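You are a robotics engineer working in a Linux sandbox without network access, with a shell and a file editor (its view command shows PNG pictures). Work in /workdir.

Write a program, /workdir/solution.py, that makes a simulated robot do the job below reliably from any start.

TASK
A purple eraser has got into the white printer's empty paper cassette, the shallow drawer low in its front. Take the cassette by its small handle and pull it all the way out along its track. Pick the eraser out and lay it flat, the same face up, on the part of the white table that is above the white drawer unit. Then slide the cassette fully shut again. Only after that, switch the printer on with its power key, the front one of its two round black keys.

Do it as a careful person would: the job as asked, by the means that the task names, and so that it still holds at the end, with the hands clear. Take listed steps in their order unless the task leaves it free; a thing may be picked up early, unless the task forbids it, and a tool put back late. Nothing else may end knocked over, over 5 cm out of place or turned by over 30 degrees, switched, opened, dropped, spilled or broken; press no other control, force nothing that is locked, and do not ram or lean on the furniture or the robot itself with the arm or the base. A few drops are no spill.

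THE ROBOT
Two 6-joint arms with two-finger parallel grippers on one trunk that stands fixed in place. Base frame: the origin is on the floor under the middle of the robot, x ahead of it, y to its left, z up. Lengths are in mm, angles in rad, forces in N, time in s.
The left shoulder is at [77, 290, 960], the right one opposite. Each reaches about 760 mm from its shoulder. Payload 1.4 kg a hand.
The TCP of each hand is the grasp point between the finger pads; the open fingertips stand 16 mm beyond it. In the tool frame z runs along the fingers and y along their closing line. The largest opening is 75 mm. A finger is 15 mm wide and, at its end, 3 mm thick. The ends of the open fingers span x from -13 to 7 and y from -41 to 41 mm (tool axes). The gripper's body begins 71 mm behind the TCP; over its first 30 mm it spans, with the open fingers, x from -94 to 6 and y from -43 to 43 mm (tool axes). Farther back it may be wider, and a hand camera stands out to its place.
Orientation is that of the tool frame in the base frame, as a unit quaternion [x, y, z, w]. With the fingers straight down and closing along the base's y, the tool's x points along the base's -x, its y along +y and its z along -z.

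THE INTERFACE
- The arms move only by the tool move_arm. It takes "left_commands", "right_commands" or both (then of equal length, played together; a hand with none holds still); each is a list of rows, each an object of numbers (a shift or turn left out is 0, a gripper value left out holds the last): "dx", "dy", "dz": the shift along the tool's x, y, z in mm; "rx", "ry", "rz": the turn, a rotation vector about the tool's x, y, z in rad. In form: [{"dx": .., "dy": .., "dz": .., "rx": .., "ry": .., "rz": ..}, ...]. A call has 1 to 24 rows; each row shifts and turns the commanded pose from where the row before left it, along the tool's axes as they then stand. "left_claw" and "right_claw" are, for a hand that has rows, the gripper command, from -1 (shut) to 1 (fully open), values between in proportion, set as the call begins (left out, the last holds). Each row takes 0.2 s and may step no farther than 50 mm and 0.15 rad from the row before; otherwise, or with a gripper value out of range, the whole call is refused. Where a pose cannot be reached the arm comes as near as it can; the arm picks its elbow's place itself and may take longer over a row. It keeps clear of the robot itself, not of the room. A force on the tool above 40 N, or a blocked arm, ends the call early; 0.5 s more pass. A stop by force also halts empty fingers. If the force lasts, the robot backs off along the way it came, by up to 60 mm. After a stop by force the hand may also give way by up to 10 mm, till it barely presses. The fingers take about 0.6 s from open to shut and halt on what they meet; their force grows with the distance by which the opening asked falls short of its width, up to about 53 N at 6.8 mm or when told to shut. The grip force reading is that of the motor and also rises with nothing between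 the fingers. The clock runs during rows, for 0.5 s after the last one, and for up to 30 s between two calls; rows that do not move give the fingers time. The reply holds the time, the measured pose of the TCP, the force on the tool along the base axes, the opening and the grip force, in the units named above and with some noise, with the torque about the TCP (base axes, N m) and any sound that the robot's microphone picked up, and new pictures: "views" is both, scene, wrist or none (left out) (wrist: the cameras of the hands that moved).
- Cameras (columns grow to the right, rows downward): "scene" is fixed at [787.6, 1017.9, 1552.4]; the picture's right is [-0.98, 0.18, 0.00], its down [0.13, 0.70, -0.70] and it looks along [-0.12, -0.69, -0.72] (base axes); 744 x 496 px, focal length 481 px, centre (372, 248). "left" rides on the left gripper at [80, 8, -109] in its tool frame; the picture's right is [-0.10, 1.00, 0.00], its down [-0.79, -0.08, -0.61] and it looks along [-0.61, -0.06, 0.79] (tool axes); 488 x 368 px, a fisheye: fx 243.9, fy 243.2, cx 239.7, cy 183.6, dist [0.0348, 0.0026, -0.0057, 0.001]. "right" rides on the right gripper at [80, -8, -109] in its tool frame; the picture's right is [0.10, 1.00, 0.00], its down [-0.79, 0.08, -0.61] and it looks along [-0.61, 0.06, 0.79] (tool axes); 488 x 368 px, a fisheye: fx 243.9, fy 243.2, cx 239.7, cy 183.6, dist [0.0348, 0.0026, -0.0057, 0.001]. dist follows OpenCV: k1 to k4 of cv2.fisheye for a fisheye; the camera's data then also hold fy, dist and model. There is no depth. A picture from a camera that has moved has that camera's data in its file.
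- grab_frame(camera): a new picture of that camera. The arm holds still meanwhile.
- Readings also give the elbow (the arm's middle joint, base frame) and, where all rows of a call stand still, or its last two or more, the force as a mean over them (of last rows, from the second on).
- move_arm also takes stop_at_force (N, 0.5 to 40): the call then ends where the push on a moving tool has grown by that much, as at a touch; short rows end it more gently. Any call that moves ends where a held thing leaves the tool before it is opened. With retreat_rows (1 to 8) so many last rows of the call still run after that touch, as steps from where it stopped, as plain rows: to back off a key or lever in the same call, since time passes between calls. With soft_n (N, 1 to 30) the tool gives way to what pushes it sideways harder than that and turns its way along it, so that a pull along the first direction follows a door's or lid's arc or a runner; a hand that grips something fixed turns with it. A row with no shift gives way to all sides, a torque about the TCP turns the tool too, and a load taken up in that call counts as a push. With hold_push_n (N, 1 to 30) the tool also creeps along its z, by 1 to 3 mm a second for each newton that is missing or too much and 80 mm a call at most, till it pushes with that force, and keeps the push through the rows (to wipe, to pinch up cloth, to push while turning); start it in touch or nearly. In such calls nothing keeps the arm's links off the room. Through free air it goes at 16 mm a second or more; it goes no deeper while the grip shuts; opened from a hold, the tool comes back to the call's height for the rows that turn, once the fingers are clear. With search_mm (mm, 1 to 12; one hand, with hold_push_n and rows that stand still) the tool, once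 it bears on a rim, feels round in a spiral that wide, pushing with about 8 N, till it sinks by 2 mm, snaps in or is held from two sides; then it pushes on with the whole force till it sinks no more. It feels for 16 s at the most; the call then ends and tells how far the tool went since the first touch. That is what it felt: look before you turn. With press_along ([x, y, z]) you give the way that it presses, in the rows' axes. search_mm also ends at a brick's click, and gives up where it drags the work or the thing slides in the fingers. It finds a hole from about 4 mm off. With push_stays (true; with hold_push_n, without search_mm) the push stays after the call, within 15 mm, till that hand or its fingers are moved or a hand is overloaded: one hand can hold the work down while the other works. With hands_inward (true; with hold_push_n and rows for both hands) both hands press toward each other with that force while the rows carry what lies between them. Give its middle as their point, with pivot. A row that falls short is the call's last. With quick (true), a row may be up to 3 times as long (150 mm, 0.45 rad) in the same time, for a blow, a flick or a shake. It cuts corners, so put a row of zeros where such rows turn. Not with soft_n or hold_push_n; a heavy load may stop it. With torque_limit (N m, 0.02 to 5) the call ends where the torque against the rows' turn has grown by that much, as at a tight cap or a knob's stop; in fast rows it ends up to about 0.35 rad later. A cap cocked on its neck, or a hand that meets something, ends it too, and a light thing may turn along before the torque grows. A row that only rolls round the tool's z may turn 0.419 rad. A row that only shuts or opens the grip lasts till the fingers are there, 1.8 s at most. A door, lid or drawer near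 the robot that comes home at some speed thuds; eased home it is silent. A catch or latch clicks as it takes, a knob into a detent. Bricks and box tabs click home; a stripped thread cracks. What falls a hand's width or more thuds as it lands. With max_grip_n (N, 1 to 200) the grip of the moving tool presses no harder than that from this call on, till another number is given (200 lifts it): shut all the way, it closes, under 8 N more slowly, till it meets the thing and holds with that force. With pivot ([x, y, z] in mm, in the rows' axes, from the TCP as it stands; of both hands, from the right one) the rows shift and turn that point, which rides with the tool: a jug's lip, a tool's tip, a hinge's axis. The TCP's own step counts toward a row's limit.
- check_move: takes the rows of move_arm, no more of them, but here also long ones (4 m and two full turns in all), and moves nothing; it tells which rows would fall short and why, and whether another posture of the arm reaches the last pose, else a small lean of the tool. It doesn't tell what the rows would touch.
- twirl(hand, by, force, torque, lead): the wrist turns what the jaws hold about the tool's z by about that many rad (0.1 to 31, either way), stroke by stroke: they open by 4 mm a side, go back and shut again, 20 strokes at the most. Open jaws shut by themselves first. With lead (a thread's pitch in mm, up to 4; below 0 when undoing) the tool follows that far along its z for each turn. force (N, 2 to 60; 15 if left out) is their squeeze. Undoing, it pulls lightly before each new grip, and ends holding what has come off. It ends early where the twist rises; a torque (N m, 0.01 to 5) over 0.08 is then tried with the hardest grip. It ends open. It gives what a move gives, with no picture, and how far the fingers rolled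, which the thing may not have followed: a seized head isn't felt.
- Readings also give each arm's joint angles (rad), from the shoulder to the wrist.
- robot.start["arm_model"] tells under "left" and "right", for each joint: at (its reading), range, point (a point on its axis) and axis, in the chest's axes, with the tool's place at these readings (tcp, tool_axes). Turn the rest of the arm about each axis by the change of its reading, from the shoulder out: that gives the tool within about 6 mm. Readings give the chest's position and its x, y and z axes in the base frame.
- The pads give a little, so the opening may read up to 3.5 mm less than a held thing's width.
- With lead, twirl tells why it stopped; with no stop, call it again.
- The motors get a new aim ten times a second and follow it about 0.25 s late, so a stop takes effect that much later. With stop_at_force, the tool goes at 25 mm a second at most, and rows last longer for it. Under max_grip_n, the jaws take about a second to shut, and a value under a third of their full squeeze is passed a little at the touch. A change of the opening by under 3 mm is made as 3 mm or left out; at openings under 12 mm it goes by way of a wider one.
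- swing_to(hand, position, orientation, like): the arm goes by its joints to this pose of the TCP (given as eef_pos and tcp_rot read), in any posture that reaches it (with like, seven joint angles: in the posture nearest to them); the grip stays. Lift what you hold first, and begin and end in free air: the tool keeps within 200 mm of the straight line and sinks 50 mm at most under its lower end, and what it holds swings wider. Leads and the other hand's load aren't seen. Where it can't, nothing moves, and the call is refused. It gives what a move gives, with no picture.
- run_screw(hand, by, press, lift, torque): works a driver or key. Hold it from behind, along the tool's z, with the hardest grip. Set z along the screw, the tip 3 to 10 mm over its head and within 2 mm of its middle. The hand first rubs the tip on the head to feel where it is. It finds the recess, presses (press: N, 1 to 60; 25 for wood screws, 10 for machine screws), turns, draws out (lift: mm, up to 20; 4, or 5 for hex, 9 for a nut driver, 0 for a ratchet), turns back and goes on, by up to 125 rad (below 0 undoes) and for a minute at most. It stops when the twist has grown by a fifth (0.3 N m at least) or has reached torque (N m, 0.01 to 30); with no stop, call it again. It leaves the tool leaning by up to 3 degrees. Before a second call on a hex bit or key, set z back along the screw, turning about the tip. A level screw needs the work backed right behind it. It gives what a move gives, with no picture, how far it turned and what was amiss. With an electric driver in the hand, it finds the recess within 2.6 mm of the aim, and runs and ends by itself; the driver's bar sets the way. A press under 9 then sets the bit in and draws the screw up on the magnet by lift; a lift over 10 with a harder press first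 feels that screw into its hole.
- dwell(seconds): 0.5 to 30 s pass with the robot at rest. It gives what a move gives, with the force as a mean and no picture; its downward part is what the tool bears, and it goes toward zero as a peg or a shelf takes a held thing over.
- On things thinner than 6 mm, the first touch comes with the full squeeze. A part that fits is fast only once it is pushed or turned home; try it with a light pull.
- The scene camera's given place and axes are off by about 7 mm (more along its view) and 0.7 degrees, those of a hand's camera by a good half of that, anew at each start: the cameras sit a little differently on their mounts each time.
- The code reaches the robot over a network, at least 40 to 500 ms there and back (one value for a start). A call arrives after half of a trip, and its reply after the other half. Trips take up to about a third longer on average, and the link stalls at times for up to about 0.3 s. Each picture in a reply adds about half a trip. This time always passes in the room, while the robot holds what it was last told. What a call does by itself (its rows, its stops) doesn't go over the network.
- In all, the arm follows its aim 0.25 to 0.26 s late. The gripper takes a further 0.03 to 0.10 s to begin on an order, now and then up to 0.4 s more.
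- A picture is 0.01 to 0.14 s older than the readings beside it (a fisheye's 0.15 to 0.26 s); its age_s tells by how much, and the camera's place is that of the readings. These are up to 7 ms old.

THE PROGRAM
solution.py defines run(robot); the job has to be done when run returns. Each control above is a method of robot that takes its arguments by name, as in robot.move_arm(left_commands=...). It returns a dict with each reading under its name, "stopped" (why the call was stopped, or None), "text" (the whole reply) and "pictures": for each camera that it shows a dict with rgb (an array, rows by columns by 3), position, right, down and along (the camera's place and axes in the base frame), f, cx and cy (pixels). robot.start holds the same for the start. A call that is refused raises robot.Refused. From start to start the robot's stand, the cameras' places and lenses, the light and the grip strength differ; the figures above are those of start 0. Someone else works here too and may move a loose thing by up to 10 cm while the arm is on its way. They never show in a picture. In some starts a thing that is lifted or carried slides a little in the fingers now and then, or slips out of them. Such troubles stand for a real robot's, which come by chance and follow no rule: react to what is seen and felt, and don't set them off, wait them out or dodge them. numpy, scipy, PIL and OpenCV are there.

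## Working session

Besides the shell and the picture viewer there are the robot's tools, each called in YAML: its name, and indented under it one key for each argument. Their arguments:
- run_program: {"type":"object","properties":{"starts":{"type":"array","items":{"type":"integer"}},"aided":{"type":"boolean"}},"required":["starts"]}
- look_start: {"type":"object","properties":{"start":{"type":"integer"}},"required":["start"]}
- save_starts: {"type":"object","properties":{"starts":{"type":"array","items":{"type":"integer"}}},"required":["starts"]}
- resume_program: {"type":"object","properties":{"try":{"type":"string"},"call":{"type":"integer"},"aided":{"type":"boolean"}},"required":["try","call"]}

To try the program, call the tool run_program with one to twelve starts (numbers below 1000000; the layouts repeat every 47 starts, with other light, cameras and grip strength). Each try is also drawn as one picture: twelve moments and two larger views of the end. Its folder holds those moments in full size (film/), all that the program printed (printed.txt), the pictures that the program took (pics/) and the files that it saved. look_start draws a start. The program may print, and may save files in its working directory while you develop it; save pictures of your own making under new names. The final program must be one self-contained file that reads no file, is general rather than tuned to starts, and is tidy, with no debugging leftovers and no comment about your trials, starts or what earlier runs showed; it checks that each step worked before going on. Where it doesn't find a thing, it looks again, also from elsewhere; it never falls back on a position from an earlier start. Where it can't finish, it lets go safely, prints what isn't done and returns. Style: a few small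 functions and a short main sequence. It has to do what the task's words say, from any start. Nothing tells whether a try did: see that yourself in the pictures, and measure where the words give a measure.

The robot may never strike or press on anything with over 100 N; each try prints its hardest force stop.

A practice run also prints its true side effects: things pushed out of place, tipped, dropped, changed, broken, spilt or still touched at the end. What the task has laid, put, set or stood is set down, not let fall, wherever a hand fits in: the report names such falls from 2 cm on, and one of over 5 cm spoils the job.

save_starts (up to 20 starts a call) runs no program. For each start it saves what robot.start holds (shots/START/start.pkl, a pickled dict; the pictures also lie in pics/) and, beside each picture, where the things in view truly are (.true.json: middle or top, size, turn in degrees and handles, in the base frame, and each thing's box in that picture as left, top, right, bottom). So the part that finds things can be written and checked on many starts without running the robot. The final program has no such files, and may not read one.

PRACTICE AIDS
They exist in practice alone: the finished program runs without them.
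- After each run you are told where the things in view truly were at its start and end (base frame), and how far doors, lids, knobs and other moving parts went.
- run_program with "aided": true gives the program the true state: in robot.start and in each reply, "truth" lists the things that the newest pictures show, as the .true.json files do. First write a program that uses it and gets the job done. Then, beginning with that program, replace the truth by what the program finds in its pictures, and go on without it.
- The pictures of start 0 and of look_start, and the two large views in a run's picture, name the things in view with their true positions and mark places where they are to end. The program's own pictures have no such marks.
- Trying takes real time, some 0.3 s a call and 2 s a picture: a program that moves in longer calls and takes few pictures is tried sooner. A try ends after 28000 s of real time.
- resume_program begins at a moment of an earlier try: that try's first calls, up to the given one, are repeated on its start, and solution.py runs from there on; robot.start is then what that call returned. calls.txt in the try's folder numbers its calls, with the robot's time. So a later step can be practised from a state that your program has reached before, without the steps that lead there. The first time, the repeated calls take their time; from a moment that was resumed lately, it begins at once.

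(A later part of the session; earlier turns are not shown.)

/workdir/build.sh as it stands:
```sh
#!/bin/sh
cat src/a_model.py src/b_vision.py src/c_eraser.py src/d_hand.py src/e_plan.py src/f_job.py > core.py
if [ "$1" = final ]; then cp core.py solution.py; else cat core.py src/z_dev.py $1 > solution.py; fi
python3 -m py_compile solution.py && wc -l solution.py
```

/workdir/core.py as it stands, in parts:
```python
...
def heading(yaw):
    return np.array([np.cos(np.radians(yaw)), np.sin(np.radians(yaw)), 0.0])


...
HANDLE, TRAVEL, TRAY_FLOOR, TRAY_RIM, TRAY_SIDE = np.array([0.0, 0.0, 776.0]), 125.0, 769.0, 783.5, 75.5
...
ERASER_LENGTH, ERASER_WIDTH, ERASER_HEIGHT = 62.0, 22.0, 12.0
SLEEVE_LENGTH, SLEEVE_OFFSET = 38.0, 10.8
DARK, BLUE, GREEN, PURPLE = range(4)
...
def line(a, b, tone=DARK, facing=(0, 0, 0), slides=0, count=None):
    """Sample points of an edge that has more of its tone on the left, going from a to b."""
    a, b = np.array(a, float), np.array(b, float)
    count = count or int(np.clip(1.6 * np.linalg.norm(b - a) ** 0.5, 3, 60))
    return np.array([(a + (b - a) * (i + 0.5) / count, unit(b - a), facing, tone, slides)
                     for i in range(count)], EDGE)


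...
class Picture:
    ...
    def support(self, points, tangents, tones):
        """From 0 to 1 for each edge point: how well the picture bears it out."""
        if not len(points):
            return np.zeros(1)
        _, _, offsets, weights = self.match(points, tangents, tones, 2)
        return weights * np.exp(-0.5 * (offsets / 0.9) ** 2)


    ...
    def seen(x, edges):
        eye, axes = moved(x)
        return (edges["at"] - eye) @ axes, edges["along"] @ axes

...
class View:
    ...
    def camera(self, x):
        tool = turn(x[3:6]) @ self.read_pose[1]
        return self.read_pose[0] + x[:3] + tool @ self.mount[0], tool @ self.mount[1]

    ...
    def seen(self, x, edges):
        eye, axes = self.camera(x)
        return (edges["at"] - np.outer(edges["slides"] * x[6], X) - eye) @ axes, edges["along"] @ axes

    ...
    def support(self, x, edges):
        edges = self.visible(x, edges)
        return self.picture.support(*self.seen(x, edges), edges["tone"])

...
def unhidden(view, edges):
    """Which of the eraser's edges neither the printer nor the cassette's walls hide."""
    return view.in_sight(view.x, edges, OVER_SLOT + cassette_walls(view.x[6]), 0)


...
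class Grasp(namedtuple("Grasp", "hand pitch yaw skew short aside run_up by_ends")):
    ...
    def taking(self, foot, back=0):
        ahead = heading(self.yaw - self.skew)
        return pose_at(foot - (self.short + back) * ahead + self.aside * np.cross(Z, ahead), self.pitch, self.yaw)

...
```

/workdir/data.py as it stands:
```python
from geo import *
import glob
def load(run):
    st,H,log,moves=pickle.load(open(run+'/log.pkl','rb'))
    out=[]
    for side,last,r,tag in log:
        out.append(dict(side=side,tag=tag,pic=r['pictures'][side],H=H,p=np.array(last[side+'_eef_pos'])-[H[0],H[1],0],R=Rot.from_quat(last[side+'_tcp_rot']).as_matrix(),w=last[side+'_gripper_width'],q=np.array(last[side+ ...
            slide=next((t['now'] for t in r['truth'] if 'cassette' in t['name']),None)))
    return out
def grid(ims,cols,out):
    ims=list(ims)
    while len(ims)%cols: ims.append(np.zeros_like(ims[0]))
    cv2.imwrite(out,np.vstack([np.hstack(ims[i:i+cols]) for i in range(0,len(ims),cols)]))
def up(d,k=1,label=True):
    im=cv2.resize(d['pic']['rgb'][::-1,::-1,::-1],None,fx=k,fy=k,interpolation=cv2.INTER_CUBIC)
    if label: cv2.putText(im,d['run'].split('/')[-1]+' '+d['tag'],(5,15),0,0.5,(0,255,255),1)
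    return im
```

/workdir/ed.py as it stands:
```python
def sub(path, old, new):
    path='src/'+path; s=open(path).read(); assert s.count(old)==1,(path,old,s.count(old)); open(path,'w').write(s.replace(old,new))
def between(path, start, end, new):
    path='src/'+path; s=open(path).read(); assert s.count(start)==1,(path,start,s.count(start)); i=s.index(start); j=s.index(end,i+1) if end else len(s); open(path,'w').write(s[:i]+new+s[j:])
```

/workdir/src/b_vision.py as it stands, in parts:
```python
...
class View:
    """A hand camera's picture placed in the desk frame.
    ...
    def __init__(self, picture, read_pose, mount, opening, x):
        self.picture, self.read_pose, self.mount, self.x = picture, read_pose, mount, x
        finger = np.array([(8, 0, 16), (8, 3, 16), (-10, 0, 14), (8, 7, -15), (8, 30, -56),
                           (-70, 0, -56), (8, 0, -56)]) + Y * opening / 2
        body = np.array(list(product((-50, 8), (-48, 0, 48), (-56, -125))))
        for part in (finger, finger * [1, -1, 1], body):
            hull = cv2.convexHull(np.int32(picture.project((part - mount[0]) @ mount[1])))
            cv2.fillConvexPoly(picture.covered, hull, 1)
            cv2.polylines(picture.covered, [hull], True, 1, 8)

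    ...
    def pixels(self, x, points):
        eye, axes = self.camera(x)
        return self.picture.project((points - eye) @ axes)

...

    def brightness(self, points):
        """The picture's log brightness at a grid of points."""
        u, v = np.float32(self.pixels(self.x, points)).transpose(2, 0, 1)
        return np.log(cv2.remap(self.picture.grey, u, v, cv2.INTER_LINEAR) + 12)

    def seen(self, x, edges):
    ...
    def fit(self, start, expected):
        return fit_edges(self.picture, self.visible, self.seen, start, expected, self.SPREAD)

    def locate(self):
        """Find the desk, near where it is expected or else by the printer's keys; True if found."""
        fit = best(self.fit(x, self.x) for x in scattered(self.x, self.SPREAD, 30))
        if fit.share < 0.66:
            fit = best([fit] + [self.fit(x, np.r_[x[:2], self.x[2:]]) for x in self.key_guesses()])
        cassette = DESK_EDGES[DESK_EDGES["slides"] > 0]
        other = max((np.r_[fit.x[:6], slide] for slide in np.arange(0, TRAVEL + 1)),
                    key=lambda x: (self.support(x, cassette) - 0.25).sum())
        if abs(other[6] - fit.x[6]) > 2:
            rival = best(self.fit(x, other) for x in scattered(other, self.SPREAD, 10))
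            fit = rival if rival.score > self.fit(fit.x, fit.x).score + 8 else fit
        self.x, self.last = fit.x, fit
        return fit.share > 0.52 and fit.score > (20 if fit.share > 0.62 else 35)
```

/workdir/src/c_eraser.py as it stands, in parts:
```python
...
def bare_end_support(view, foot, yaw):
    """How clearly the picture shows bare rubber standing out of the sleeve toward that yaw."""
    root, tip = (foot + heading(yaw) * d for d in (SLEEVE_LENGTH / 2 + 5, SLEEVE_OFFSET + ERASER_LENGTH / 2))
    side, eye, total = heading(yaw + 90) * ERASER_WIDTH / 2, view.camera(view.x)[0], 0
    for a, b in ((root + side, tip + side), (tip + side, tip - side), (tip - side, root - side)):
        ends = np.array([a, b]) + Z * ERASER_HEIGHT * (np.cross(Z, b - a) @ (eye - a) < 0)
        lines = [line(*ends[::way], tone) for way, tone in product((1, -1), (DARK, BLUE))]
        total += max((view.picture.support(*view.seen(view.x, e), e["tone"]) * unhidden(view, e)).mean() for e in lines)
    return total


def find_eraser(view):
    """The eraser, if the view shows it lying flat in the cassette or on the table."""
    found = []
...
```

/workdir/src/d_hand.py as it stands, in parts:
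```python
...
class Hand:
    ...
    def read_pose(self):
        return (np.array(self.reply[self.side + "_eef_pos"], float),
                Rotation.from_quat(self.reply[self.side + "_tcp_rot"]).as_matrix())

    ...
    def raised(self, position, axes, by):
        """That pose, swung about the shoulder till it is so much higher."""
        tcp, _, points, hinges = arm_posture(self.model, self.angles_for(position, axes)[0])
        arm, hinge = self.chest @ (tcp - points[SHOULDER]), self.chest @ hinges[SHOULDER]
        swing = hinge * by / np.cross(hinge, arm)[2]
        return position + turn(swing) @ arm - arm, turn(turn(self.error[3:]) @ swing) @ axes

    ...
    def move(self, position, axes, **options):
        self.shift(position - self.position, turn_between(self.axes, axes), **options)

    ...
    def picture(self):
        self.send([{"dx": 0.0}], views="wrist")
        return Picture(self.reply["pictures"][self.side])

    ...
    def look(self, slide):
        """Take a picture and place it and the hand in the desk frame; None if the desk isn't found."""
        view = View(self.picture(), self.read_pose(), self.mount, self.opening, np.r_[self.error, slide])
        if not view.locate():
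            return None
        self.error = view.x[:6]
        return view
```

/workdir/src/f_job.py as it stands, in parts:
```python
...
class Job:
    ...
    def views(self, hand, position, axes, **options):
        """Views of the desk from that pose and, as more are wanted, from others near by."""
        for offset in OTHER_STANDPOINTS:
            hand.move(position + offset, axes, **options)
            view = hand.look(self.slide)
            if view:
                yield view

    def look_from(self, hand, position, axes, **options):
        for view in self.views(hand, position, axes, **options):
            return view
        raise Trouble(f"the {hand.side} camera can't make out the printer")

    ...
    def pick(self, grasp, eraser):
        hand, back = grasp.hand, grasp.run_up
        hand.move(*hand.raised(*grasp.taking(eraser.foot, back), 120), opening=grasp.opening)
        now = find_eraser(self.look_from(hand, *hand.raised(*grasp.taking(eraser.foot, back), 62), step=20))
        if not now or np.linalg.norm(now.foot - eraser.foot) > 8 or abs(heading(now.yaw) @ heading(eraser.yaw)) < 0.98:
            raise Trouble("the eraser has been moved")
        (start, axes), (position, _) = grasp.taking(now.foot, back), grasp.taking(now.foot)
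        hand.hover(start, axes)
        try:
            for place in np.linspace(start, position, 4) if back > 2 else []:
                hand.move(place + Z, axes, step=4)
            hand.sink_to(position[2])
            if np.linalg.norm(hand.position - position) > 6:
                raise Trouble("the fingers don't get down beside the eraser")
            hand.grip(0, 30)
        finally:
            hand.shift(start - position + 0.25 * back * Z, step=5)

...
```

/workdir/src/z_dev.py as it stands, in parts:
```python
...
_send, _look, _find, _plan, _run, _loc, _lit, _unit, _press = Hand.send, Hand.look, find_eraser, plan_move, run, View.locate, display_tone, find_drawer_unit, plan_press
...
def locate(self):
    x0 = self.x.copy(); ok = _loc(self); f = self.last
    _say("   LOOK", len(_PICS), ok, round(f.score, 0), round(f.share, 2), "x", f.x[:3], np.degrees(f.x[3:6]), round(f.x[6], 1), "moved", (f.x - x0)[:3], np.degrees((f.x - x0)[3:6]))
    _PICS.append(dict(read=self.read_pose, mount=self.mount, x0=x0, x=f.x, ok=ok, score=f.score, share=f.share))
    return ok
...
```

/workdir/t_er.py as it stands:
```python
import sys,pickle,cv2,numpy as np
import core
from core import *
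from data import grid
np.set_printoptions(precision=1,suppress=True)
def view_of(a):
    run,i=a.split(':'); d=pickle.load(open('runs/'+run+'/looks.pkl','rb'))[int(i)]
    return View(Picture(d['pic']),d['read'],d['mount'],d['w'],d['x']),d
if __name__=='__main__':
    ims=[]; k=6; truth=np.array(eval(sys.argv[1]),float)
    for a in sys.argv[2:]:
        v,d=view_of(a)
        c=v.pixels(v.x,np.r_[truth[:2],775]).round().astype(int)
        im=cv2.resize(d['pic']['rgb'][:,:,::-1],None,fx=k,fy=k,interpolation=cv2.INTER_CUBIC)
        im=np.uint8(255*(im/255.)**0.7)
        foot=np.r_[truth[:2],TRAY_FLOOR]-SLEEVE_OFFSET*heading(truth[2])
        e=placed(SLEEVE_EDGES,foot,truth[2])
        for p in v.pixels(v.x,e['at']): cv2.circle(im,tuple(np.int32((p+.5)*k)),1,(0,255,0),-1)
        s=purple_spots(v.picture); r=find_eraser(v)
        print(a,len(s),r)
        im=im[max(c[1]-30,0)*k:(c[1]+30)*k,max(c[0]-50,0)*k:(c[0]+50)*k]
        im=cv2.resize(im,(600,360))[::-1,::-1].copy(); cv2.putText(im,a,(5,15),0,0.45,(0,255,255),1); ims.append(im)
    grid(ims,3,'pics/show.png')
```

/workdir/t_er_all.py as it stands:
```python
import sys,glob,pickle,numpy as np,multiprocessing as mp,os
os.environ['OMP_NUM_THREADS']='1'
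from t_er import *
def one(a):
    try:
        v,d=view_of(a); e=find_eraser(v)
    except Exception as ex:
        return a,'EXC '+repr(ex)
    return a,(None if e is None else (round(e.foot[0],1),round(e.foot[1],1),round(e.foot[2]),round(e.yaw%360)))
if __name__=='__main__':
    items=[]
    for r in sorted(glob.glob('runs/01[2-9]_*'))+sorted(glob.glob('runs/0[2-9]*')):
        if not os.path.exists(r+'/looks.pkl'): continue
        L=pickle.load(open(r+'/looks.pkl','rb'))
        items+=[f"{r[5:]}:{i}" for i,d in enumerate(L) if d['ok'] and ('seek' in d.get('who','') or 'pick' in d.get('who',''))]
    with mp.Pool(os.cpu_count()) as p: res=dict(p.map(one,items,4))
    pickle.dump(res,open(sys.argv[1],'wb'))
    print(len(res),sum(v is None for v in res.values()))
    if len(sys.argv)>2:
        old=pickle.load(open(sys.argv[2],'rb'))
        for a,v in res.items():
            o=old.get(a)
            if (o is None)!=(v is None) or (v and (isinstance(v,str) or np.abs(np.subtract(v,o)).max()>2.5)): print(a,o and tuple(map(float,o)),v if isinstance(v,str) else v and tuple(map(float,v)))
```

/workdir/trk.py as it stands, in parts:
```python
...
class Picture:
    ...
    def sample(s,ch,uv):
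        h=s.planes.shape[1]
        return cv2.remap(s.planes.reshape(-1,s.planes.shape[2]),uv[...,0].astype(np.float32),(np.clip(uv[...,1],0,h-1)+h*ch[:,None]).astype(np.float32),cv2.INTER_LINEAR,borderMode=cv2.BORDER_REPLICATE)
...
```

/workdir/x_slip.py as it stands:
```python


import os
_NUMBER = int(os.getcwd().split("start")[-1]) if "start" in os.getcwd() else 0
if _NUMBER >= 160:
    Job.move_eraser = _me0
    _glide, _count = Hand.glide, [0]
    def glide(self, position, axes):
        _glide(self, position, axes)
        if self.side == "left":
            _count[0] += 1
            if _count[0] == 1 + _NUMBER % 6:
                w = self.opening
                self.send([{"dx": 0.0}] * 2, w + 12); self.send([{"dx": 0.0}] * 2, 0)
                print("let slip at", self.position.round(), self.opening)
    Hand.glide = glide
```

```bash
cd /workdir && python3 t_er_all.py er_new2.pkl >/dev/null; python3 - <<'EOF'
from ed import *
sub('b_vision.py','''        self.x, self.last = fit.x, fit
        return fit.share > 0.52 and fit.score > (20 if fit.share > 0.62 else 35)
''','''        self.located = fit.share > 0.52 and fit.score > (20 if fit.share > 0.62 else 35)
        if self.located:
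            self.x = fit.x
        return fit
''')
sub('b_vision.py','''"""Find the desk, near where it is expected or else by the printer's keys; True if found."""''','''"""Fit the desk, near where it is expected or else by the printer's keys, and adopt a good fit."""''')
sub('b_vision.py','''        self.picture, self.read_pose, self.mount, self.x = picture, read_pose, mount, x
''','''        self.picture, self.read_pose, self.mount, self.x = picture, read_pose, mount, x
        self.located = False
''')
sub('b_vision.py','''    def brightness(self, points):
        """The picture's log brightness at a grid of points."""
        u, v = np.float32(self.pixels(self.x, points)).transpose(2, 0, 1)
        return np.log(cv2.remap(self.picture.grey, u, v, cv2.INTER_LINEAR) + 12)
''','''    def sample(self, image, points):
        """An image's values at a grid of points."""
        u, v = np.float32(self.pixels(self.x, points)).transpose(2, 0, 1)
        return cv2.remap(image, u, v, cv2.INTER_LINEAR)

    def brightness(self, points):
        return np.log(self.sample(self.picture.grey, points) + 12)
''')
sub('d_hand.py','''        """Take a picture and place it and the hand in the desk frame; None if the desk isn't found."""
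        view = View(self.picture(), self.read_pose(), self.mount, self.opening, np.r_[self.error, slide])
        if not view.locate():
            return None
''','''        """Take a picture and place it and the hand in the desk frame, by the readings if it shows too little."""
        view = View(self.picture(), self.read_pose(), self.mount, self.opening, np.r_[self.error, slide])
        view.locate()
''')
sub('f_job.py','''            view = hand.look(self.slide)
            if view:
                yield view''','''            view = hand.look(self.slide)
            if view.located:
                yield view''')
sub('f_job.py','''            if view:
                self.left.error''','''            if view.located:
                self.left.error''')
sub('f_job.py','''        now = find_eraser(self.look_from(hand, *hand.raised(*grasp.taking(eraser.foot, back), 62), step=20))
''','''        hand.move(*hand.raised(*grasp.taking(eraser.foot, back), 62), step=20)
        now = find_eraser(hand.look(self.slide))
''')
sub('z_dev.py','x0 = self.x.copy(); ok = _loc(self); f = self.last','x0 = self.x.copy(); f = _loc(self); ok = self.located')
sub('c_eraser.py','''for e in lines)
    return total
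''','''for e in lines)
    if foot[2] == TRAY_FLOOR:
        red, _, blue = view.picture.colour
        total += 12 * view.sample(red - blue, np.linspace(root, tip, 6)[None, :4] + 7 * Z).mean()
    return total
''')
sub('c_eraser.py','''shows bare rubber standing out of the sleeve toward that yaw."""''','''shows bare rubber standing out of the sleeve toward that yaw.

    It shows by its outline and, in the cassette, by being less blue than the floor.
    """''')
EOF
./build.sh "x_stage.py x_slip.py"; python3 t_er_all.py er_new3.pkl er_new2.pkl; python3 - <<'EOF'
import pickle
r=pickle.load(open('/workdir/er_new3.pkl','rb'))
print([(a[9:],float(v[1]),int(v[3])) for a,v in r.items() if v and v[2]==769 and v[3]<180])
EOF
```

```text
1135 solution.py
247 24
014_start124:9 (-59.3, -2.2, 769.0, 270.0) (-59.2, 19.4, 769.0, 90.0)
015_start140:10 (22.1, -1.3, 769.0, 270.0) (22.2, 20.3, 769.0, 90.0)
017_start147:12 (19.4, 5.6, 769.0, 270.0) (19.5, 27.2, 769.0, 90.0)
018_start151:11 (31.0, 5.2, 769.0, 264.0) (33.2, 26.7, 769.0, 84.0)
018_start151:13 (32.8, 5.1, 769.0, 263.0) (35.4, 26.5, 769.0, 83.0)
018_start151:14 (33.3, 4.8, 769.0, 263.0) (35.8, 26.2, 769.0, 83.0)
018_start151:20 (32.8, 5.2, 769.0, 262.0) (35.9, 26.6, 769.0, 82.0)
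018_start151:24 (20.0, 20.4, 769.0, 159.0) (40.2, 12.7, 769.0, 339.0)
018_start151:27 (19.7, 21.6, 769.0, 160.0) (39.9, 14.2, 769.0, 340.0)
018_start151:29 (23.9, 22.7, 769.0, 172.0) (45.3, 19.7, 769.0, 352.0)
018_start151:30 (22.0, 21.5, 769.0, 159.0) (42.1, 13.6, 769.0, 339.0)
018_start151:35 (25.1, 22.6, 769.0, 151.0) (44.1, 12.3, 769.0, 331.0)
018_start151:38 (24.4, 21.2, 769.0, 161.0) (44.8, 14.2, 769.0, 341.0)
018_start151:40 (27.1, 20.1, 769.0, 185.0) (48.6, 22.0, 769.0, 5.0)
018_start151:41 (26.6, 20.8, 769.0, 167.0) (47.6, 16.0, 769.0, 347.0)
018_start152:21 (28.3, -41.1, 769.0, 271.0) (27.8, -19.5, 769.0, 91.0)
018_start152:28 (28.1, -41.2, 769.0, 271.0) (27.9, -19.6, 769.0, 91.0)
018_start152:36 (29.1, -41.2, 769.0, 272.0) (28.3, -19.6, 769.0, 92.0)
018_start152:45 (28.8, -41.5, 769.0, 271.0) (28.5, -19.9, 769.0, 91.0)
018_start153:13 (-10.8, -41.4, 769.0, 270.0) (-10.8, -19.8, 769.0, 90.0)
[('124:9', 19.4, 90), ('140:10', 20.3, 90), ('147:12', 27.2, 90), ('150:18', 44.8, 140), ('150:19', 44.8, 139), ('151:11', 26.7, 84), ('151:13', 26.5, 83), ('151:14', 26.2, 83), ('151:20', 26.6, 82), ('151:21', 27.8, 84), ('151:40', 22.0, 5), ('152:12', -19.6, 91), ('152:13', -19.5, 92), ('152:14', -19.5, 92), ('152:16', -18.8, 91), ('152:18', -19.8, 91), ('152:19', -18.2, 91), ('152:21', -19.5, 91), ('152:22', -18.9, 91), ('152:25', -18.5, 91), ('152:28', -19.6, 91), ('152:31', -19.0, 90), ('152:34', -18.7, 92), ('152:36', -19.6, 92), ('152:37', -19.3, 91), ('152:39', -19.5, 91), ('152:40', -18.7, 91), ('152:41', -19.1, 95), ('152:43', -19.3, 91), ('152:45', -19.9, 91), ('152:46', -19.2, 90), ('152:49', -18.9, 92), ('152:52', -18.3, 92), ('153:13', -19.8, 90), ('159:14', -25.1, 120), ('159:16', -24.4, 119), ('159:18', -23.9, 119), ('159:20', -25.1, 119), ('159:22', -24.9,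 122), ('159:24', -25.2, 121), ('159:26', -24.7, 120)]
```

```bash
cd /workdir && cat > /tmp/t4.py <<'EOF'
import sys; sys.path.insert(0,'/workdir')
from t_er import *
res=pickle.load(open('/workdir/er_new2.pkl','rb'))
R=[]
def parts(view, foot, yaw):
    root, tip = (foot + heading(yaw) * d for d in (SLEEVE_LENGTH / 2 + 5, SLEEVE_OFFSET + ERASER_LENGTH / 2))
    side, eye, total, hid = heading(yaw + 90) * ERASER_WIDTH / 2, view.camera(view.x)[0], 0, 0
    for a, b in ((root + side, tip + side), (tip + side, tip - side), (tip - side, root - side)):
        ends = np.array([a, b]) + Z * ERASER_HEIGHT * (np.cross(Z, b - a) @ (eye - a) < 0)
        lines = [line(*ends[::way], tone) for way, tone in product((1, -1), (DARK, BLUE))]
        total+=max((view.picture.support(*view.seen(view.x, e), e["tone"]) * unhidden(view, e)).mean() for e in lines)
        hid+=1-unhidden(view,lines[0]).mean()
    s=np.sign(side@(eye-foot))*side
    P=np.array([[foot+heading(yaw)*d+s+Z*z for d in (28,32,36,39)] for z in (3,6)])
    r,g,b=[view.sample(c,P).mean() for c in view.picture.colour]
    R.append((yaw%360,total,hid,r-b,g)); return total
core.bare_end_support=parts
rows=[]
for a,r in res.items():
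    if r is None or r[2]!=769 or (a.startswith('018_start151') and int(a.split(':')[1])>22): continue
    R.clear(); v,d=view_of(a); find_eraser(v)
    if len(R)!=2: continue
    t=sorted(R,key=lambda q:-(heading(q[0])@heading(285)))
    rows.append((a,*np.subtract(t[0],t[1])[1:]))
pickle.dump(rows,open('/tmp/rows.pkl','wb'))
D=np.array([r[1:] for r in rows]); print(len(D))
for h in (0,.3,.5):
  for c in (0,3,6,10):
    print(h,c,[int((D@[1,h,c,g]<0.05).sum()) for g in (0,.5,1,2)],end='   ')
  print()
for r in rows:
    if r[1]<0.3: print(r[0][9:],np.round(r[1:],2).tolist(),end='; ')
EOF
python3 /tmp/t4.py
```

```text
173
0 0 [31, 29, 33, 45]   0 3 [21, 22, 24, 35]   0 6 [13, 12, 12, 18]   0 10 [13, 10, 11, 13]   
0.3 0 [20, 20, 23, 44]   0.3 3 [8, 11, 15, 30]   0.3 6 [12, 10, 12, 13]   0.3 10 [11, 10, 10, 12]   
0.5 0 [18, 17, 18, 36]   0.5 3 [4, 5, 7, 26]   0.5 6 [5, 8, 9, 14]   0.5 10 [12, 11, 10, 14]   
140:10 [0.08, 0.14, -0.02, 0.47]; 150:18 [-1.38, -1.33, -0.01, -0.26]; 150:19 [-1.09, -1.5, 0.02, 3.26]; 151:20 [0.1, 0.29, 0.07, 0.48]; 151:21 [0.0, 0.0, 0.04, 0.57]; 152:12 [-0.2, 0.43, 0.09, -0.08]; 152:13 [-0.44, 0.43, 0.07, -0.14]; 152:14 [-0.9, 1.0, 0.07, 0.19]; 152:15 [0.22, 0.43, 0.09, -0.08]; 152:16 [-0.08, 0.43, 0.08, -0.12]; 152:18 [-0.07, 0.43, 0.08, -0.09]; 152:19 [-0.35, 0.43, 0.07, -0.14]; 152:21 [0.0, 0.43, 0.08, -0.08]; 152:22 [-0.29, 0.43, 0.09, -0.1]; 152:25 [-0.23, 0.43, 0.08, -0.04]; 152:27 [0.13, 0.43, 0.07, -0.19]; 152:28 [0.09, 0.43, 0.08, 0.0]; 152:30 [0.15, 0.43, 0.09, -0.11]; 152:31 [-0.13, 0.43, 0.07, -0.09]; 152:32 [0.0, 0.14, 0.05, 0.23]; 152:33 [0.27, 0.57, 0.08, -0.17]; 152:34 [-0.28, 0.43, 0.07, -0.06]; 152:36 [0.13, 0.57, 0.09, -0.1]; 152:37 [-0.15, 0.43, 0.07, -0.01]; 152:39 [-0.05, 0.43, 0.1, -0.14]; 152:40 [-0.24, 0.43, 0.07, -0.08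]; 152:41 [-0.58, 1.14, 0.07, 0.23]; 152:42 [0.21, 0.43, 0.08, -0.18]; 152:43 [-0.2, 0.43, 0.07, -0.05]; 152:45 [0.01, 0.43, 0.07, -0.16]; 152:46 [-0.24, 0.43, 0.08, -0.12]; 152:48 [0.22, 0.57, 0.07, 0.06]; 152:49 [-0.2, 0.43, 0.06, -0.12]; 152:51 [0.15, 0.43, 0.08, -0.15]; 152:52 [-0.13, 0.43, 0.07, -0.15]; 159:14 [-0.1, 1.86, -0.08, -0.12]; 159:16 [-0.16, 1.86, -0.08, -0.29]; 159:18 [-0.22, 1.86, -0.09, -0.28]; 159:20 [-0.15, 2.0, -0.09, -0.28]; 159:22 [-0.55, 2.0, -0.09, -0.24]; 159:24 [-0.35, 2.0, -0.09, -0.27]; 159:26 [-0.28, 2.0, -0.09, -0.31]; 
```

```bash
cd /workdir && python3 - <<'EOF'
from ed import *
between('c_eraser.py','def bare_end_support','def find_eraser',
'''def bare_end_support(view, foot, yaw):
    """How well the outline and the colour bear out that bare rubber stands out of the sleeve toward that yaw."""
    root, tip = (foot + heading(yaw) * d for d in (SLEEVE_LENGTH / 2 + 5, SLEEVE_OFFSET + ERASER_LENGTH / 2))
    side, eye = heading(yaw + 90) * ERASER_WIDTH / 2, view.camera(view.x)[0]
    near_face = np.linspace(root, tip, 7)[None, 2:6] + side * np.sign(side @ (eye - foot)) + 4.5 * Z
    total = 3 * view.sample(view.picture.colour[0] - view.picture.colour[2], near_face).mean()
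    for a, b in ((root + side, tip + side), (tip + side, tip - side), (tip - side, root - side)):
        ends = np.array([a, b]) + Z * ERASER_HEIGHT * (np.cross(Z, b - a) @ (eye - a) < 0)
        lines = [line(*ends[::way], tone) for way, tone in product((1, -1), (DARK, BLUE))]
        supports = [view.picture.support(*view.seen(view.x, edges), edges["tone"]) for edges in lines]
        total += max(np.where(unhidden(view, edges), s, 0.5).mean() for edges, s in zip(lines, supports))
    return total


''')
EOF
./build.sh "x_stage.py x_slip.py"; python3 t_er_all.py er_new3.pkl; python3 - <<'EOF'
import pickle
r=pickle.load(open('/workdir/er_new3.pkl','rb')); o=pickle.load(open('/workdir/er_new2.pkl','rb'))
print([(a[9:],float(v[1]),int(v[3])) for a,v in r.items() if v and v[2]==769 and v[3]<180])
print([(a[9:],o[a],v) for a,v in r.items() if v and v[2]!=769 and v!=o[a]])
EOF
grep -E "swing_out" runs/019_start159/dev.txt | grep -v -E "line_up|sink_to|look_from" | head -26 | cut -c1-140
```

```text
1132 solution.py
247 24
[('150:18', 44.8, 140), ('150:19', 44.8, 139), ('151:40', 22.0, 5), ('152:14', -19.5, 92)]
[('166:37', (np.float64(-54.9), np.float64(456.0), 757, 20), (np.float64(-75.2), np.float64(448.6), 757, 200))]
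164.0 r swing_out<move_eraser cmd [ 342.3   30.6 -129.7] got [330.1 176.1 -45.7] at [ -3.7   6.  910.4] F [-4. -2. -0.] w 0.0 39.6 el 1.473 
179.8 r swing_out<move_eraser cmd [-2.3 -1.7 -8.4] got [-1.3  0.6 -8.3] at [-18.4   2.  784.5] F [-7. -4.  4.] w 0.0 39.7 el 1.464  
181.1 r swing_out<move_eraser cmd [10.9 -2.3 -0.1] got [ 8.8  0.  -0.4] at [ -9.6   2.  784.1] F [-6. -2.  2.] w 0.0 40.0 el 1.412  
182.5 r swing_out<move_eraser cmd [14.1 -2.3  0.3] got [14.7 -2.6 -0.1] at [  5.1  -0.6 784. ] F [-9. -3.  3.] w 0.0 39.9 el 1.319  
183.8 r swing_out<move_eraser cmd [11.4  0.3  0.4] got [11.1  0.9 -0.4] at [ 16.2   0.3 783.6] F [-6. -3.  2.] w 0.0 39.8 el 1.243  
185.0 r swing_out<move_eraser cmd [  0.3 -11.7   0.8] got [ 2.1 -9.6 -1.4] at [ 18.3  -9.3 782.2] F [ 7.  5. -1.] w 0.0 39.9 el 1.255  
186.4 r swing_out<move_eraser cmd [-14.9  -2.1   2.2] got [-13.3   0.4   0.3] at [  5.   -8.9 782.5] F [ 9.  4. -2.] w 0.0 39.6 el 1.361  
187.9 r swing_out<move_eraser cmd [-12.6  -4.9   1.9] got [-11.5  -1.7  -0.4] at [ -6.5 -10.6 782.1] F [ 4.  3. -2.] w 0.0 39.6 el 1.438  
189.3 r swing_out<move_eraser cmd [-11.3  -7.7   2.3] got [-14.1 -10.6   0. ] at [-20.6 -21.2 782.1] F [ 4.  2. -3.] w 0.0 40.3 el 1.518  
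190.4 r swing_out<move_eraser cmd [-6.6 -3.3  2.3] got [-9.3 -7.6 -0.1] at [-29.9 -28.8 782. ] F [ 6.  2. -4.] w 0.0 39.7 el 1.599  
191.4 r swing_out<move_eraser cmd [-5.1 -3.8  2.4] got [-6.  -6.  -0.2] at [-35.9 -34.8 781.8] F [ 6.  2. -3.] w 0.0 39.4 el 1.646  
193.1 r swing_out<move_eraser cmd [-11.8  15.    9.2] got [-8.4 12.9 11.7] at [-44.3 -21.9 793.5] F [ 4.  2. -3.] w 0.0 39.7 el 1.676  
213.2 r swing_out<move_eraser cmd [ 335.9   56.6 -118.7] got [309.5 193.2 -46.3] at [-18.6  20.2 910.5] F [-8. -4.  2.] w 0.0 43.4 el 1.536 
228.9 r swing_out<move_eraser cmd [-2.3 -1.8 -6.9] got [-2.3 -1.2 -5.4] at [-34.1  14.6 785.8] F [-5. -3.  3.] w 0.0 42.6 el 1.52  
230.0 r swing_out<move_eraser cmd [ 6.7 -0.6 -1.5] got [ 4.8  0.2 -4.6] at [-29.3  14.8 781.2] F [-5. -3.  3.] w 0.0 42.8 el 1.485  
231.2 r swing_out<move_eraser cmd [ 8.6 -0.8  3.1] got [10.8 -1.5  4.8] at [-18.5  13.3 786. ] F [-5. -2.  2.] w 0.0 43.3 el 1.429  
232.3 r swing_out<move_eraser cmd [ 4.4  0.7 -1.7] got [ 2.6  1.1 -1.5] at [-15.9  14.4 784.5] F [-4. -2.  2.] w 0.0 43.4 el 1.408  
234.9 r swing_out<move_eraser cmd [  1.8 -36.4  -0.1] got [  5.4 -26.4  -4.3] at [-10.5 -12.  780.2] F [ 5.  3. -2.] w 0.0 42.6 el 1.475  
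236.6 r swing_out<move_eraser cmd [-15.3 -10.2   4.1] got [-17.  -15.8   0.3] at [-27.5 -27.8 780.5] F [ 6.  2. -3.] w 0.0 43.1 el 1.583  
237.6 r swing_out<move_eraser cmd [-1.4  3.4  3.8] got [-1.8 -1.2 -0.1] at [-29.3 -29.  780.4] F [ 3.  1. -2.] w 0.0 42.8 el 1.593  
238.6 r swing_out<move_eraser cmd [-2.5  2.   3.9] got [-5.6 -0.4  1.4] at [-34.9 -29.4 781.8] F [ 5.  1. -2.] w 0.0 43.1 el 1.627  
239.5 r swing_out<move_eraser cmd [ 0.4 -0.4  2.5] got [-0.1 -0.6  3. ] at [-35.  -30.  784.8] F [ 8.  3. -5.] w 0.0 42.9 el 1.641  
240.3 r swing_out<move_eraser cmd [-2.  -2.7 -0.5] got [-1.5 -1.2 -0.9] at [-36.5 -31.2 783.9] F [ 5.  2. -3.] w 0.0 43.0 el 1.662  
242.0 r swing_out<move_eraser cmd [-11.8  15.    9.2] got [-9.5 13.1 11.4] at [-46.  -18.1 795.3] F [ 5.  2. -3.] w 0.0 43.0 el 1.695  
262.3 r swing_out<move_eraser cmd [ 333.    53.9 -120.8] got [307.7 188.1 -46.8] at [-19.3  18.8 910.2] F [-9. -4.  2.] w 0.0 43.4 el 1.546 
276.1 r swing_out<move_eraser cmd [-1.7 -1.2 -6.8] got [-1.9 -1.7 -8.2] at [-33.8  14.6 783. ] F [-6. -4.  3.] w 0.0 43.8 el 1.506  
```

run_program:
  starts: [159,152,144,166,167]

```text
start 159: the program ran to its end; ended at 499 s after 353 calls; force stops 0; side effects: eraser tipped; picture: runs/020_start159/film.png
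truly, at the start (base frame, mm): printer paper cassette middle [750.0, -133.0, 770.0], slid to 0.0 (shut 0.0, open 125.0); white table top [750.0, 380.0, 757.0], turned -90.0 degrees; printer power key middle [724.0, -25.0, 817.0], slid to -0.0 (shut 0.0, open 2.0); hole punch lever middle [710.0, 162.0, 815.0], turned to -0.0 degrees (shut 0.0, open 16.0)
truly, at the end (base frame, mm): 
truly, parts that move: printer paper cassette slides from 0 (shut) to 125 (open) mm: 0 at the start, 0 to 125 on the way, 107.5 at the end; printer power key slides from 0 (shut) to 2 (open) mm: -0 at the start, -0 to -0 on the way, -0 at the end; hole punch lever turns from 0 (shut) to 16 (open) degrees: -0 at the start, -0 to -0 on the way, -0 at the end; printer print key slides from 0 (shut) to 2 (open) mm: -0 at the start, -0 to -0 on the way, -0 at the end; stapler arm turns from 0 (shut) to 9 (open) degrees: -0 at the start, -0 to -0 on the way, -0 at the end; printer lid turns from 0 (shut) to 85 (open) degrees: -0 at the start, -0 to -0 on the way, -0 at the end; top white drawer unit drawer slides from 0 (shut) to 265 (open) mm: 0 at the start, 0 to 0 on the way, 0 at the end; swatch book cover turns from 0 (shut) to 180 (open) degrees: -0 at the start, -0 to -0 on the way, -0 at the end
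staged (30, -40)
trouble: the right arm was stopped: stopped in row 3 (right hand): the held thing left the tool; the commanded pose is now the measured one

start 152: the program ran to its end; ended at 554 s after 403 calls; force stops 0; side effects: none; picture: runs/020_start152/film.png
truly, at the start (base frame, mm): printer paper cassette middle [700.0, -83.0, 770.0], slid to 0.0 (shut 0.0, open 125.0); white table top [700.0, 430.0, 757.0], turned -90.0 degrees; printer power key middle [674.0, 25.0, 817.0], slid to -0.0 (shut 0.0, open 2.0); hole punch lever middle [660.0, 212.0, 815.0], turned to -0.0 degrees (shut 0.0, open 16.0); hole punch middle [670.0, 210.0, 776.0], turned -100.0 degrees; printer print key middle [714.0, 25.0, 831.0], slid to -0.0 (shut 0.0, open 2.0); roll end cap middle [532.0, -502.0, 908.0], turned -90.0 degrees
truly, at the end (base frame, mm): printer paper cassette middle [700.0, -83.0, 770.0], slid to 0.1 (shut 0.0, open 125.0); eraser middle [625.0, 471.0, 763.0], turned 0.0 degrees; white table top [700.0, 430.0, 757.0], turned -90.0 degrees; printer power key middle [674.0, 25.0, 817.0], slid to -0.0 (shut 0.0, open 2.0); roll end cap middle [532.0, -502.0, 908.0], turned -90.0 degrees; roll end cap middle [534.0, -554.0, 909.0], turned -90.0 degrees; hole punch lever middle [660.0, 212.0, 815.0], turned to -0.0 degrees (shut 0.0, open 16.0); roll end cap middle [531.0, -636.0, 917.0], turned -90.0 degrees; hole punch middle [670.0, 210.0, 776.0], turned -100.0 degrees; roll end cap middle [529.0, -641.0, 857.0], turned -90.0 degrees; glitter gold vinyl roll middle [696.0, -502.0, 908.0], turned -90.0 degrees; printer lid middle [734.0, -220.0, 842.0], turned to -0.0 degrees (shut 0.0, open 85.0); pale vinyl roll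 middle [713.0, -501.0, 965.0], turned -90.0 degrees; pearl vinyl roll middle [718.0, -502.0, 1018.0], turned -90.0 degrees; roll end cap middle [532.0, -690.0, 973.0], turned -90.0 degrees; matt red vinyl roll middle [708.0, -505.0, 851.0], turned -90.0 degrees
truly, parts that move: printer paper cassette slides from 0 (shut) to 125 (open) mm: 0 at the start, 0 to 125 on the way, 0.1 at the end; printer power key slides from 0 (shut) to 2 (open) mm: -0 at the start, -0 to 0.6 on the way, -0 at the end; hole punch lever turns from 0 (shut) to 16 (open) degrees: -0 at the start, -0 to -0 on the way, -0 at the end; printer print key slides from 0 (shut) to 2 (open) mm: -0 at the start, -0 to -0 on the way, -0 at the end; stapler arm turns from 0 (shut) to 9 (open) degrees: -0 at the start, -0 to -0 on the way, -0 at the end; printer lid turns from 0 (shut) to 85 (open) degrees: -0 at the start, -0 to -0 on the way, -0 at the end; top white drawer unit drawer slides from 0 (shut) to 265 (open) mm: 0 at the start, 0 to 0 on the way, 0 at the end; swatch book cover turns from 0 (shut) to 180 (open) degrees: -0 at the start, -0 to -0 on the way, -0 at the end
staged (30, -40)

start 144: the program ran to its end; ended at 546 s after 365 calls; force stops 0; side effects: none; picture: runs/020_start144/film.png
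truly, at the start (base frame, mm): printer paper cassette middle [750.0, -133.0, 770.0], slid to 0.0 (shut 0.0, open 125.0); white table top [750.0, 380.0, 757.0], turned -90.0 degrees; printer power key middle [724.0, -25.0, 817.0], slid to -0.0 (shut 0.0, open 2.0); roll end cap middle [582.0, -552.0, 908.0], turned -90.0 degrees
truly, at the end (base frame, mm): printer paper cassette middle [663.0, -133.0, 770.0], slid to 86.5 (shut 0.0, open 125.0); eraser middle [721.0, -198.0, 775.0], turned 0.0 degrees; white table top [750.0, 380.0, 757.0], turned -90.0 degrees; printer power key middle [724.0, -25.0, 817.0], slid to -0.0 (shut 0.0, open 2.0); roll end cap middle [582.0, -552.0, 908.0], turned -90.0 degrees; roll end cap middle [584.0, -604.0, 909.0], turned -90.0 degrees; hole punch lever middle [710.0, 162.0, 815.0], turned to -0.0 degrees (shut 0.0, open 16.0)
truly, parts that move: printer paper cassette slides from 0 (shut) to 125 (open) mm: 0 at the start, 0 to 125 on the way, 86.5 at the end; printer power key slides from 0 (shut) to 2 (open) mm: -0 at the start, -0 to -0 on the way, -0 at the end; hole punch lever turns from 0 (shut) to 16 (open) degrees: -0 at the start, -0 to -0 on the way, -0 at the end; printer print key slides from 0 (shut) to 2 (open) mm: -0 at the start, -0 to -0 on the way, -0 at the end; stapler arm turns from 0 (shut) to 9 (open) degrees: -0 at the start, -0 to -0 on the way, -0 at the end; printer lid turns from 0 (shut) to 85 (open) degrees: -0 at the start, -0 to -0 on the way, -0 at the end; top white drawer unit drawer slides from 0 (shut) to 265 (open) mm: 0 at the start, 0 to 0 on the way, 0 at the end; swatch book cover turns from 0 (shut) to 180 (open) degrees: -0 at the start, -0 to -0 on the way, -0 at the end
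staged (10, -44)
trouble: the eraser could not be laid on the table
Stopped because the eraser could not be laid on the table. Not done: lay the eraser on the table, shut the cassette, switch the printer on

start 166: the program ran to its end; ended at 295 s after 224 calls; force stops 0; side effects: none; picture: runs/020_start166/film.png
truly, at the start (base frame, mm): printer paper cassette middle [750.0, -83.0, 770.0], slid to 0.0 (shut 0.0, open 125.0); white table top [750.0, 430.0, 757.0], turned -90.0 degrees; printer power key middle [724.0, 25.0, 817.0], slid to -0.0 (shut 0.0, open 2.0); roll end cap middle [582.0, -502.0, 908.0], turned -90.0 degrees; roll end cap middle [584.0, -554.0, 909.0], turned -90.0 degrees; roll end cap middle [581.0, -636.0, 917.0], turned -90.0 degrees; roll end cap middle [582.0, -690.0, 973.0], turned -90.0 degrees; roll end cap middle [579.0, -641.0, 857.0], turned -90.0 degrees; roll end cap middle [592.0, -694.0, 1027.0], turned -90.0 degrees; roll end cap middle [586.0, -696.0, 911.0], turned -90.0 degrees
truly, at the end (base frame, mm): printer paper cassette middle [749.0, -83.0, 770.0], slid to 0.1 (shut 0.0, open 125.0); eraser middle [677.0, 465.0, 763.0], turned 1.0 degrees; white table top [750.0, 430.0, 757.0], turned -90.0 degrees; printer power key middle [724.0, 25.0, 817.0], slid to -0.0 (shut 0.0, open 2.0); roll end cap middle [582.0, -502.0, 908.0], turned -90.0 degrees; roll end cap middle [584.0, -554.0, 909.0], turned -90.0 degrees; hole punch lever middle [710.0, 212.0, 815.0], turned to -0.0 degrees (shut 0.0, open 16.0); roll end cap middle [581.0, -636.0, 917.0], turned -90.0 degrees; roll end cap middle [579.0, -641.0, 857.0], turned -90.0 degrees; hole punch middle [720.0, 210.0, 776.0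], turned -100.0 degrees
truly, parts that move: printer paper cassette slides from 0 (shut) to 125 (open) mm: 0 at the start, 0 to 125 on the way, 0.1 at the end; printer power key slides from 0 (shut) to 2 (open) mm: -0 at the start, -0 to 0.6 on the way, -0 at the end; hole punch lever turns from 0 (shut) to 16 (open) degrees: -0 at the start, -0 to -0 on the way, -0 at the end; printer print key slides from 0 (shut) to 2 (open) mm: -0 at the start, -0 to -0 on the way, -0 at the end; printer lid turns from 0 (shut) to 85 (open) degrees: -0 at the start, -0 to -0 on the way, -0 at the end; stapler arm turns from 0 (shut) to 9 (open) degrees: -0 at the start, -0 to -0 on the way, -0 at the end; top white drawer unit drawer slides from 0 (shut) to 265 (open) mm: 0 at the start, 0 to 0 on the way, 0 at the end; swatch book cover turns from 0 (shut) to 180 (open) degrees: -0 at the start, -0 to -0 on the way, -0 at the end
let slip at [-61. 469. 789.] 0.0
trouble: the eraser is not in the hand

start 167: the program ran to its end; ended at 261 s after 186 calls; force stops 0; side effects: none; picture: runs/020_start167/film.png
truly, at the start (base frame, mm): printer paper cassette middle [700.0, -83.0, 770.0], slid to 0.0 (shut 0.0, open 125.0); white table top [700.0, 430.0, 757.0], turned -90.0 degrees; printer power key middle [674.0, 25.0, 817.0], slid to -0.0 (shut 0.0, open 2.0); hole punch lever middle [660.0, 212.0, 815.0], turned to -0.0 degrees (shut 0.0, open 16.0); hole punch middle [670.0, 210.0, 776.0], turned -100.0 degrees; printer print key middle [714.0, 25.0, 831.0], slid to -0.0 (shut 0.0, open 2.0); roll end cap middle [532.0, -502.0, 908.0], turned -90.0 degrees
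truly, at the end (base frame, mm): printer paper cassette middle [700.0, -83.0, 770.0], slid to 0.1 (shut 0.0, open 125.0); eraser middle [626.0, 468.0, 763.0], turned -89.0 degrees; white table top [700.0, 430.0, 757.0], turned -90.0 degrees; printer power key middle [674.0, 25.0, 817.0], slid to -0.0 (shut 0.0, open 2.0); roll end cap middle [532.0, -502.0, 908.0], turned -90.0 degrees; roll end cap middle [534.0, -554.0, 909.0], turned -90.0 degrees; hole punch lever middle [660.0, 212.0, 815.0], turned to -0.0 degrees (shut 0.0, open 16.0); roll end cap middle [531.0, -636.0, 917.0], turned -90.0 degrees; hole punch middle [670.0, 210.0, 776.0], turned -100.0 degrees; roll end cap middle [529.0, -641.0, 857.0], turned -90.0 degrees; glitter gold vinyl roll middle [696.0, -502.0, 908.0], turned -90.0 degrees; printer lid middle [734.0, -220.0, 842.0], turned to -0.0 degrees (shut 0.0, open 85.0); pale vinyl roll middle [713.0, -501.0, 965.0], turned -90.0 degrees; pearl vinyl roll middle [718.0, -502.0, 1018.0], turned -90.0 degrees; roll end cap middle [532.0, -690.0, 973.0], turned -90.0 degrees; matt red vinyl roll middle [708.0, -505.0, 851.0], turned -90.0 degrees
truly, parts that move: printer paper cassette slides from 0 (shut) to 125 (open) mm: 0 at the start, 0 to 125 on the way, 0.1 at the end; printer power key slides from 0 (shut) to 2 (open) mm: -0 at the start, -0 to 0.8 on the way, -0 at the end; hole punch lever turns from 0 (shut) to 16 (open) degrees: -0 at the start, -0 to -0 on the way, -0 at the end; printer print key slides from 0 (shut) to 2 (open) mm: -0 at the start, -0 to -0 on the way, -0 at the end; stapler arm turns from 0 (shut) to 9 (open) degrees: -0 at the start, -0 to -0 on the way, -0 at the end; printer lid turns from 0 (shut) to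 85 (open) degrees: -0 at the start, -0 to -0 on the way, -0 at the end; top white drawer unit drawer slides from 0 (shut) to 265 (open) mm: 0 at the start, 0 to 0 on the way, 0 at the end; swatch book cover turns from 0 (shut) to 180 (open) degrees: -0 at the start, -0 to -0 on the way, -0 at the end
let slip at [-57. 560. 795.] 0.5
trouble: the eraser is not in the hand
trouble: the eraser has been moved
```

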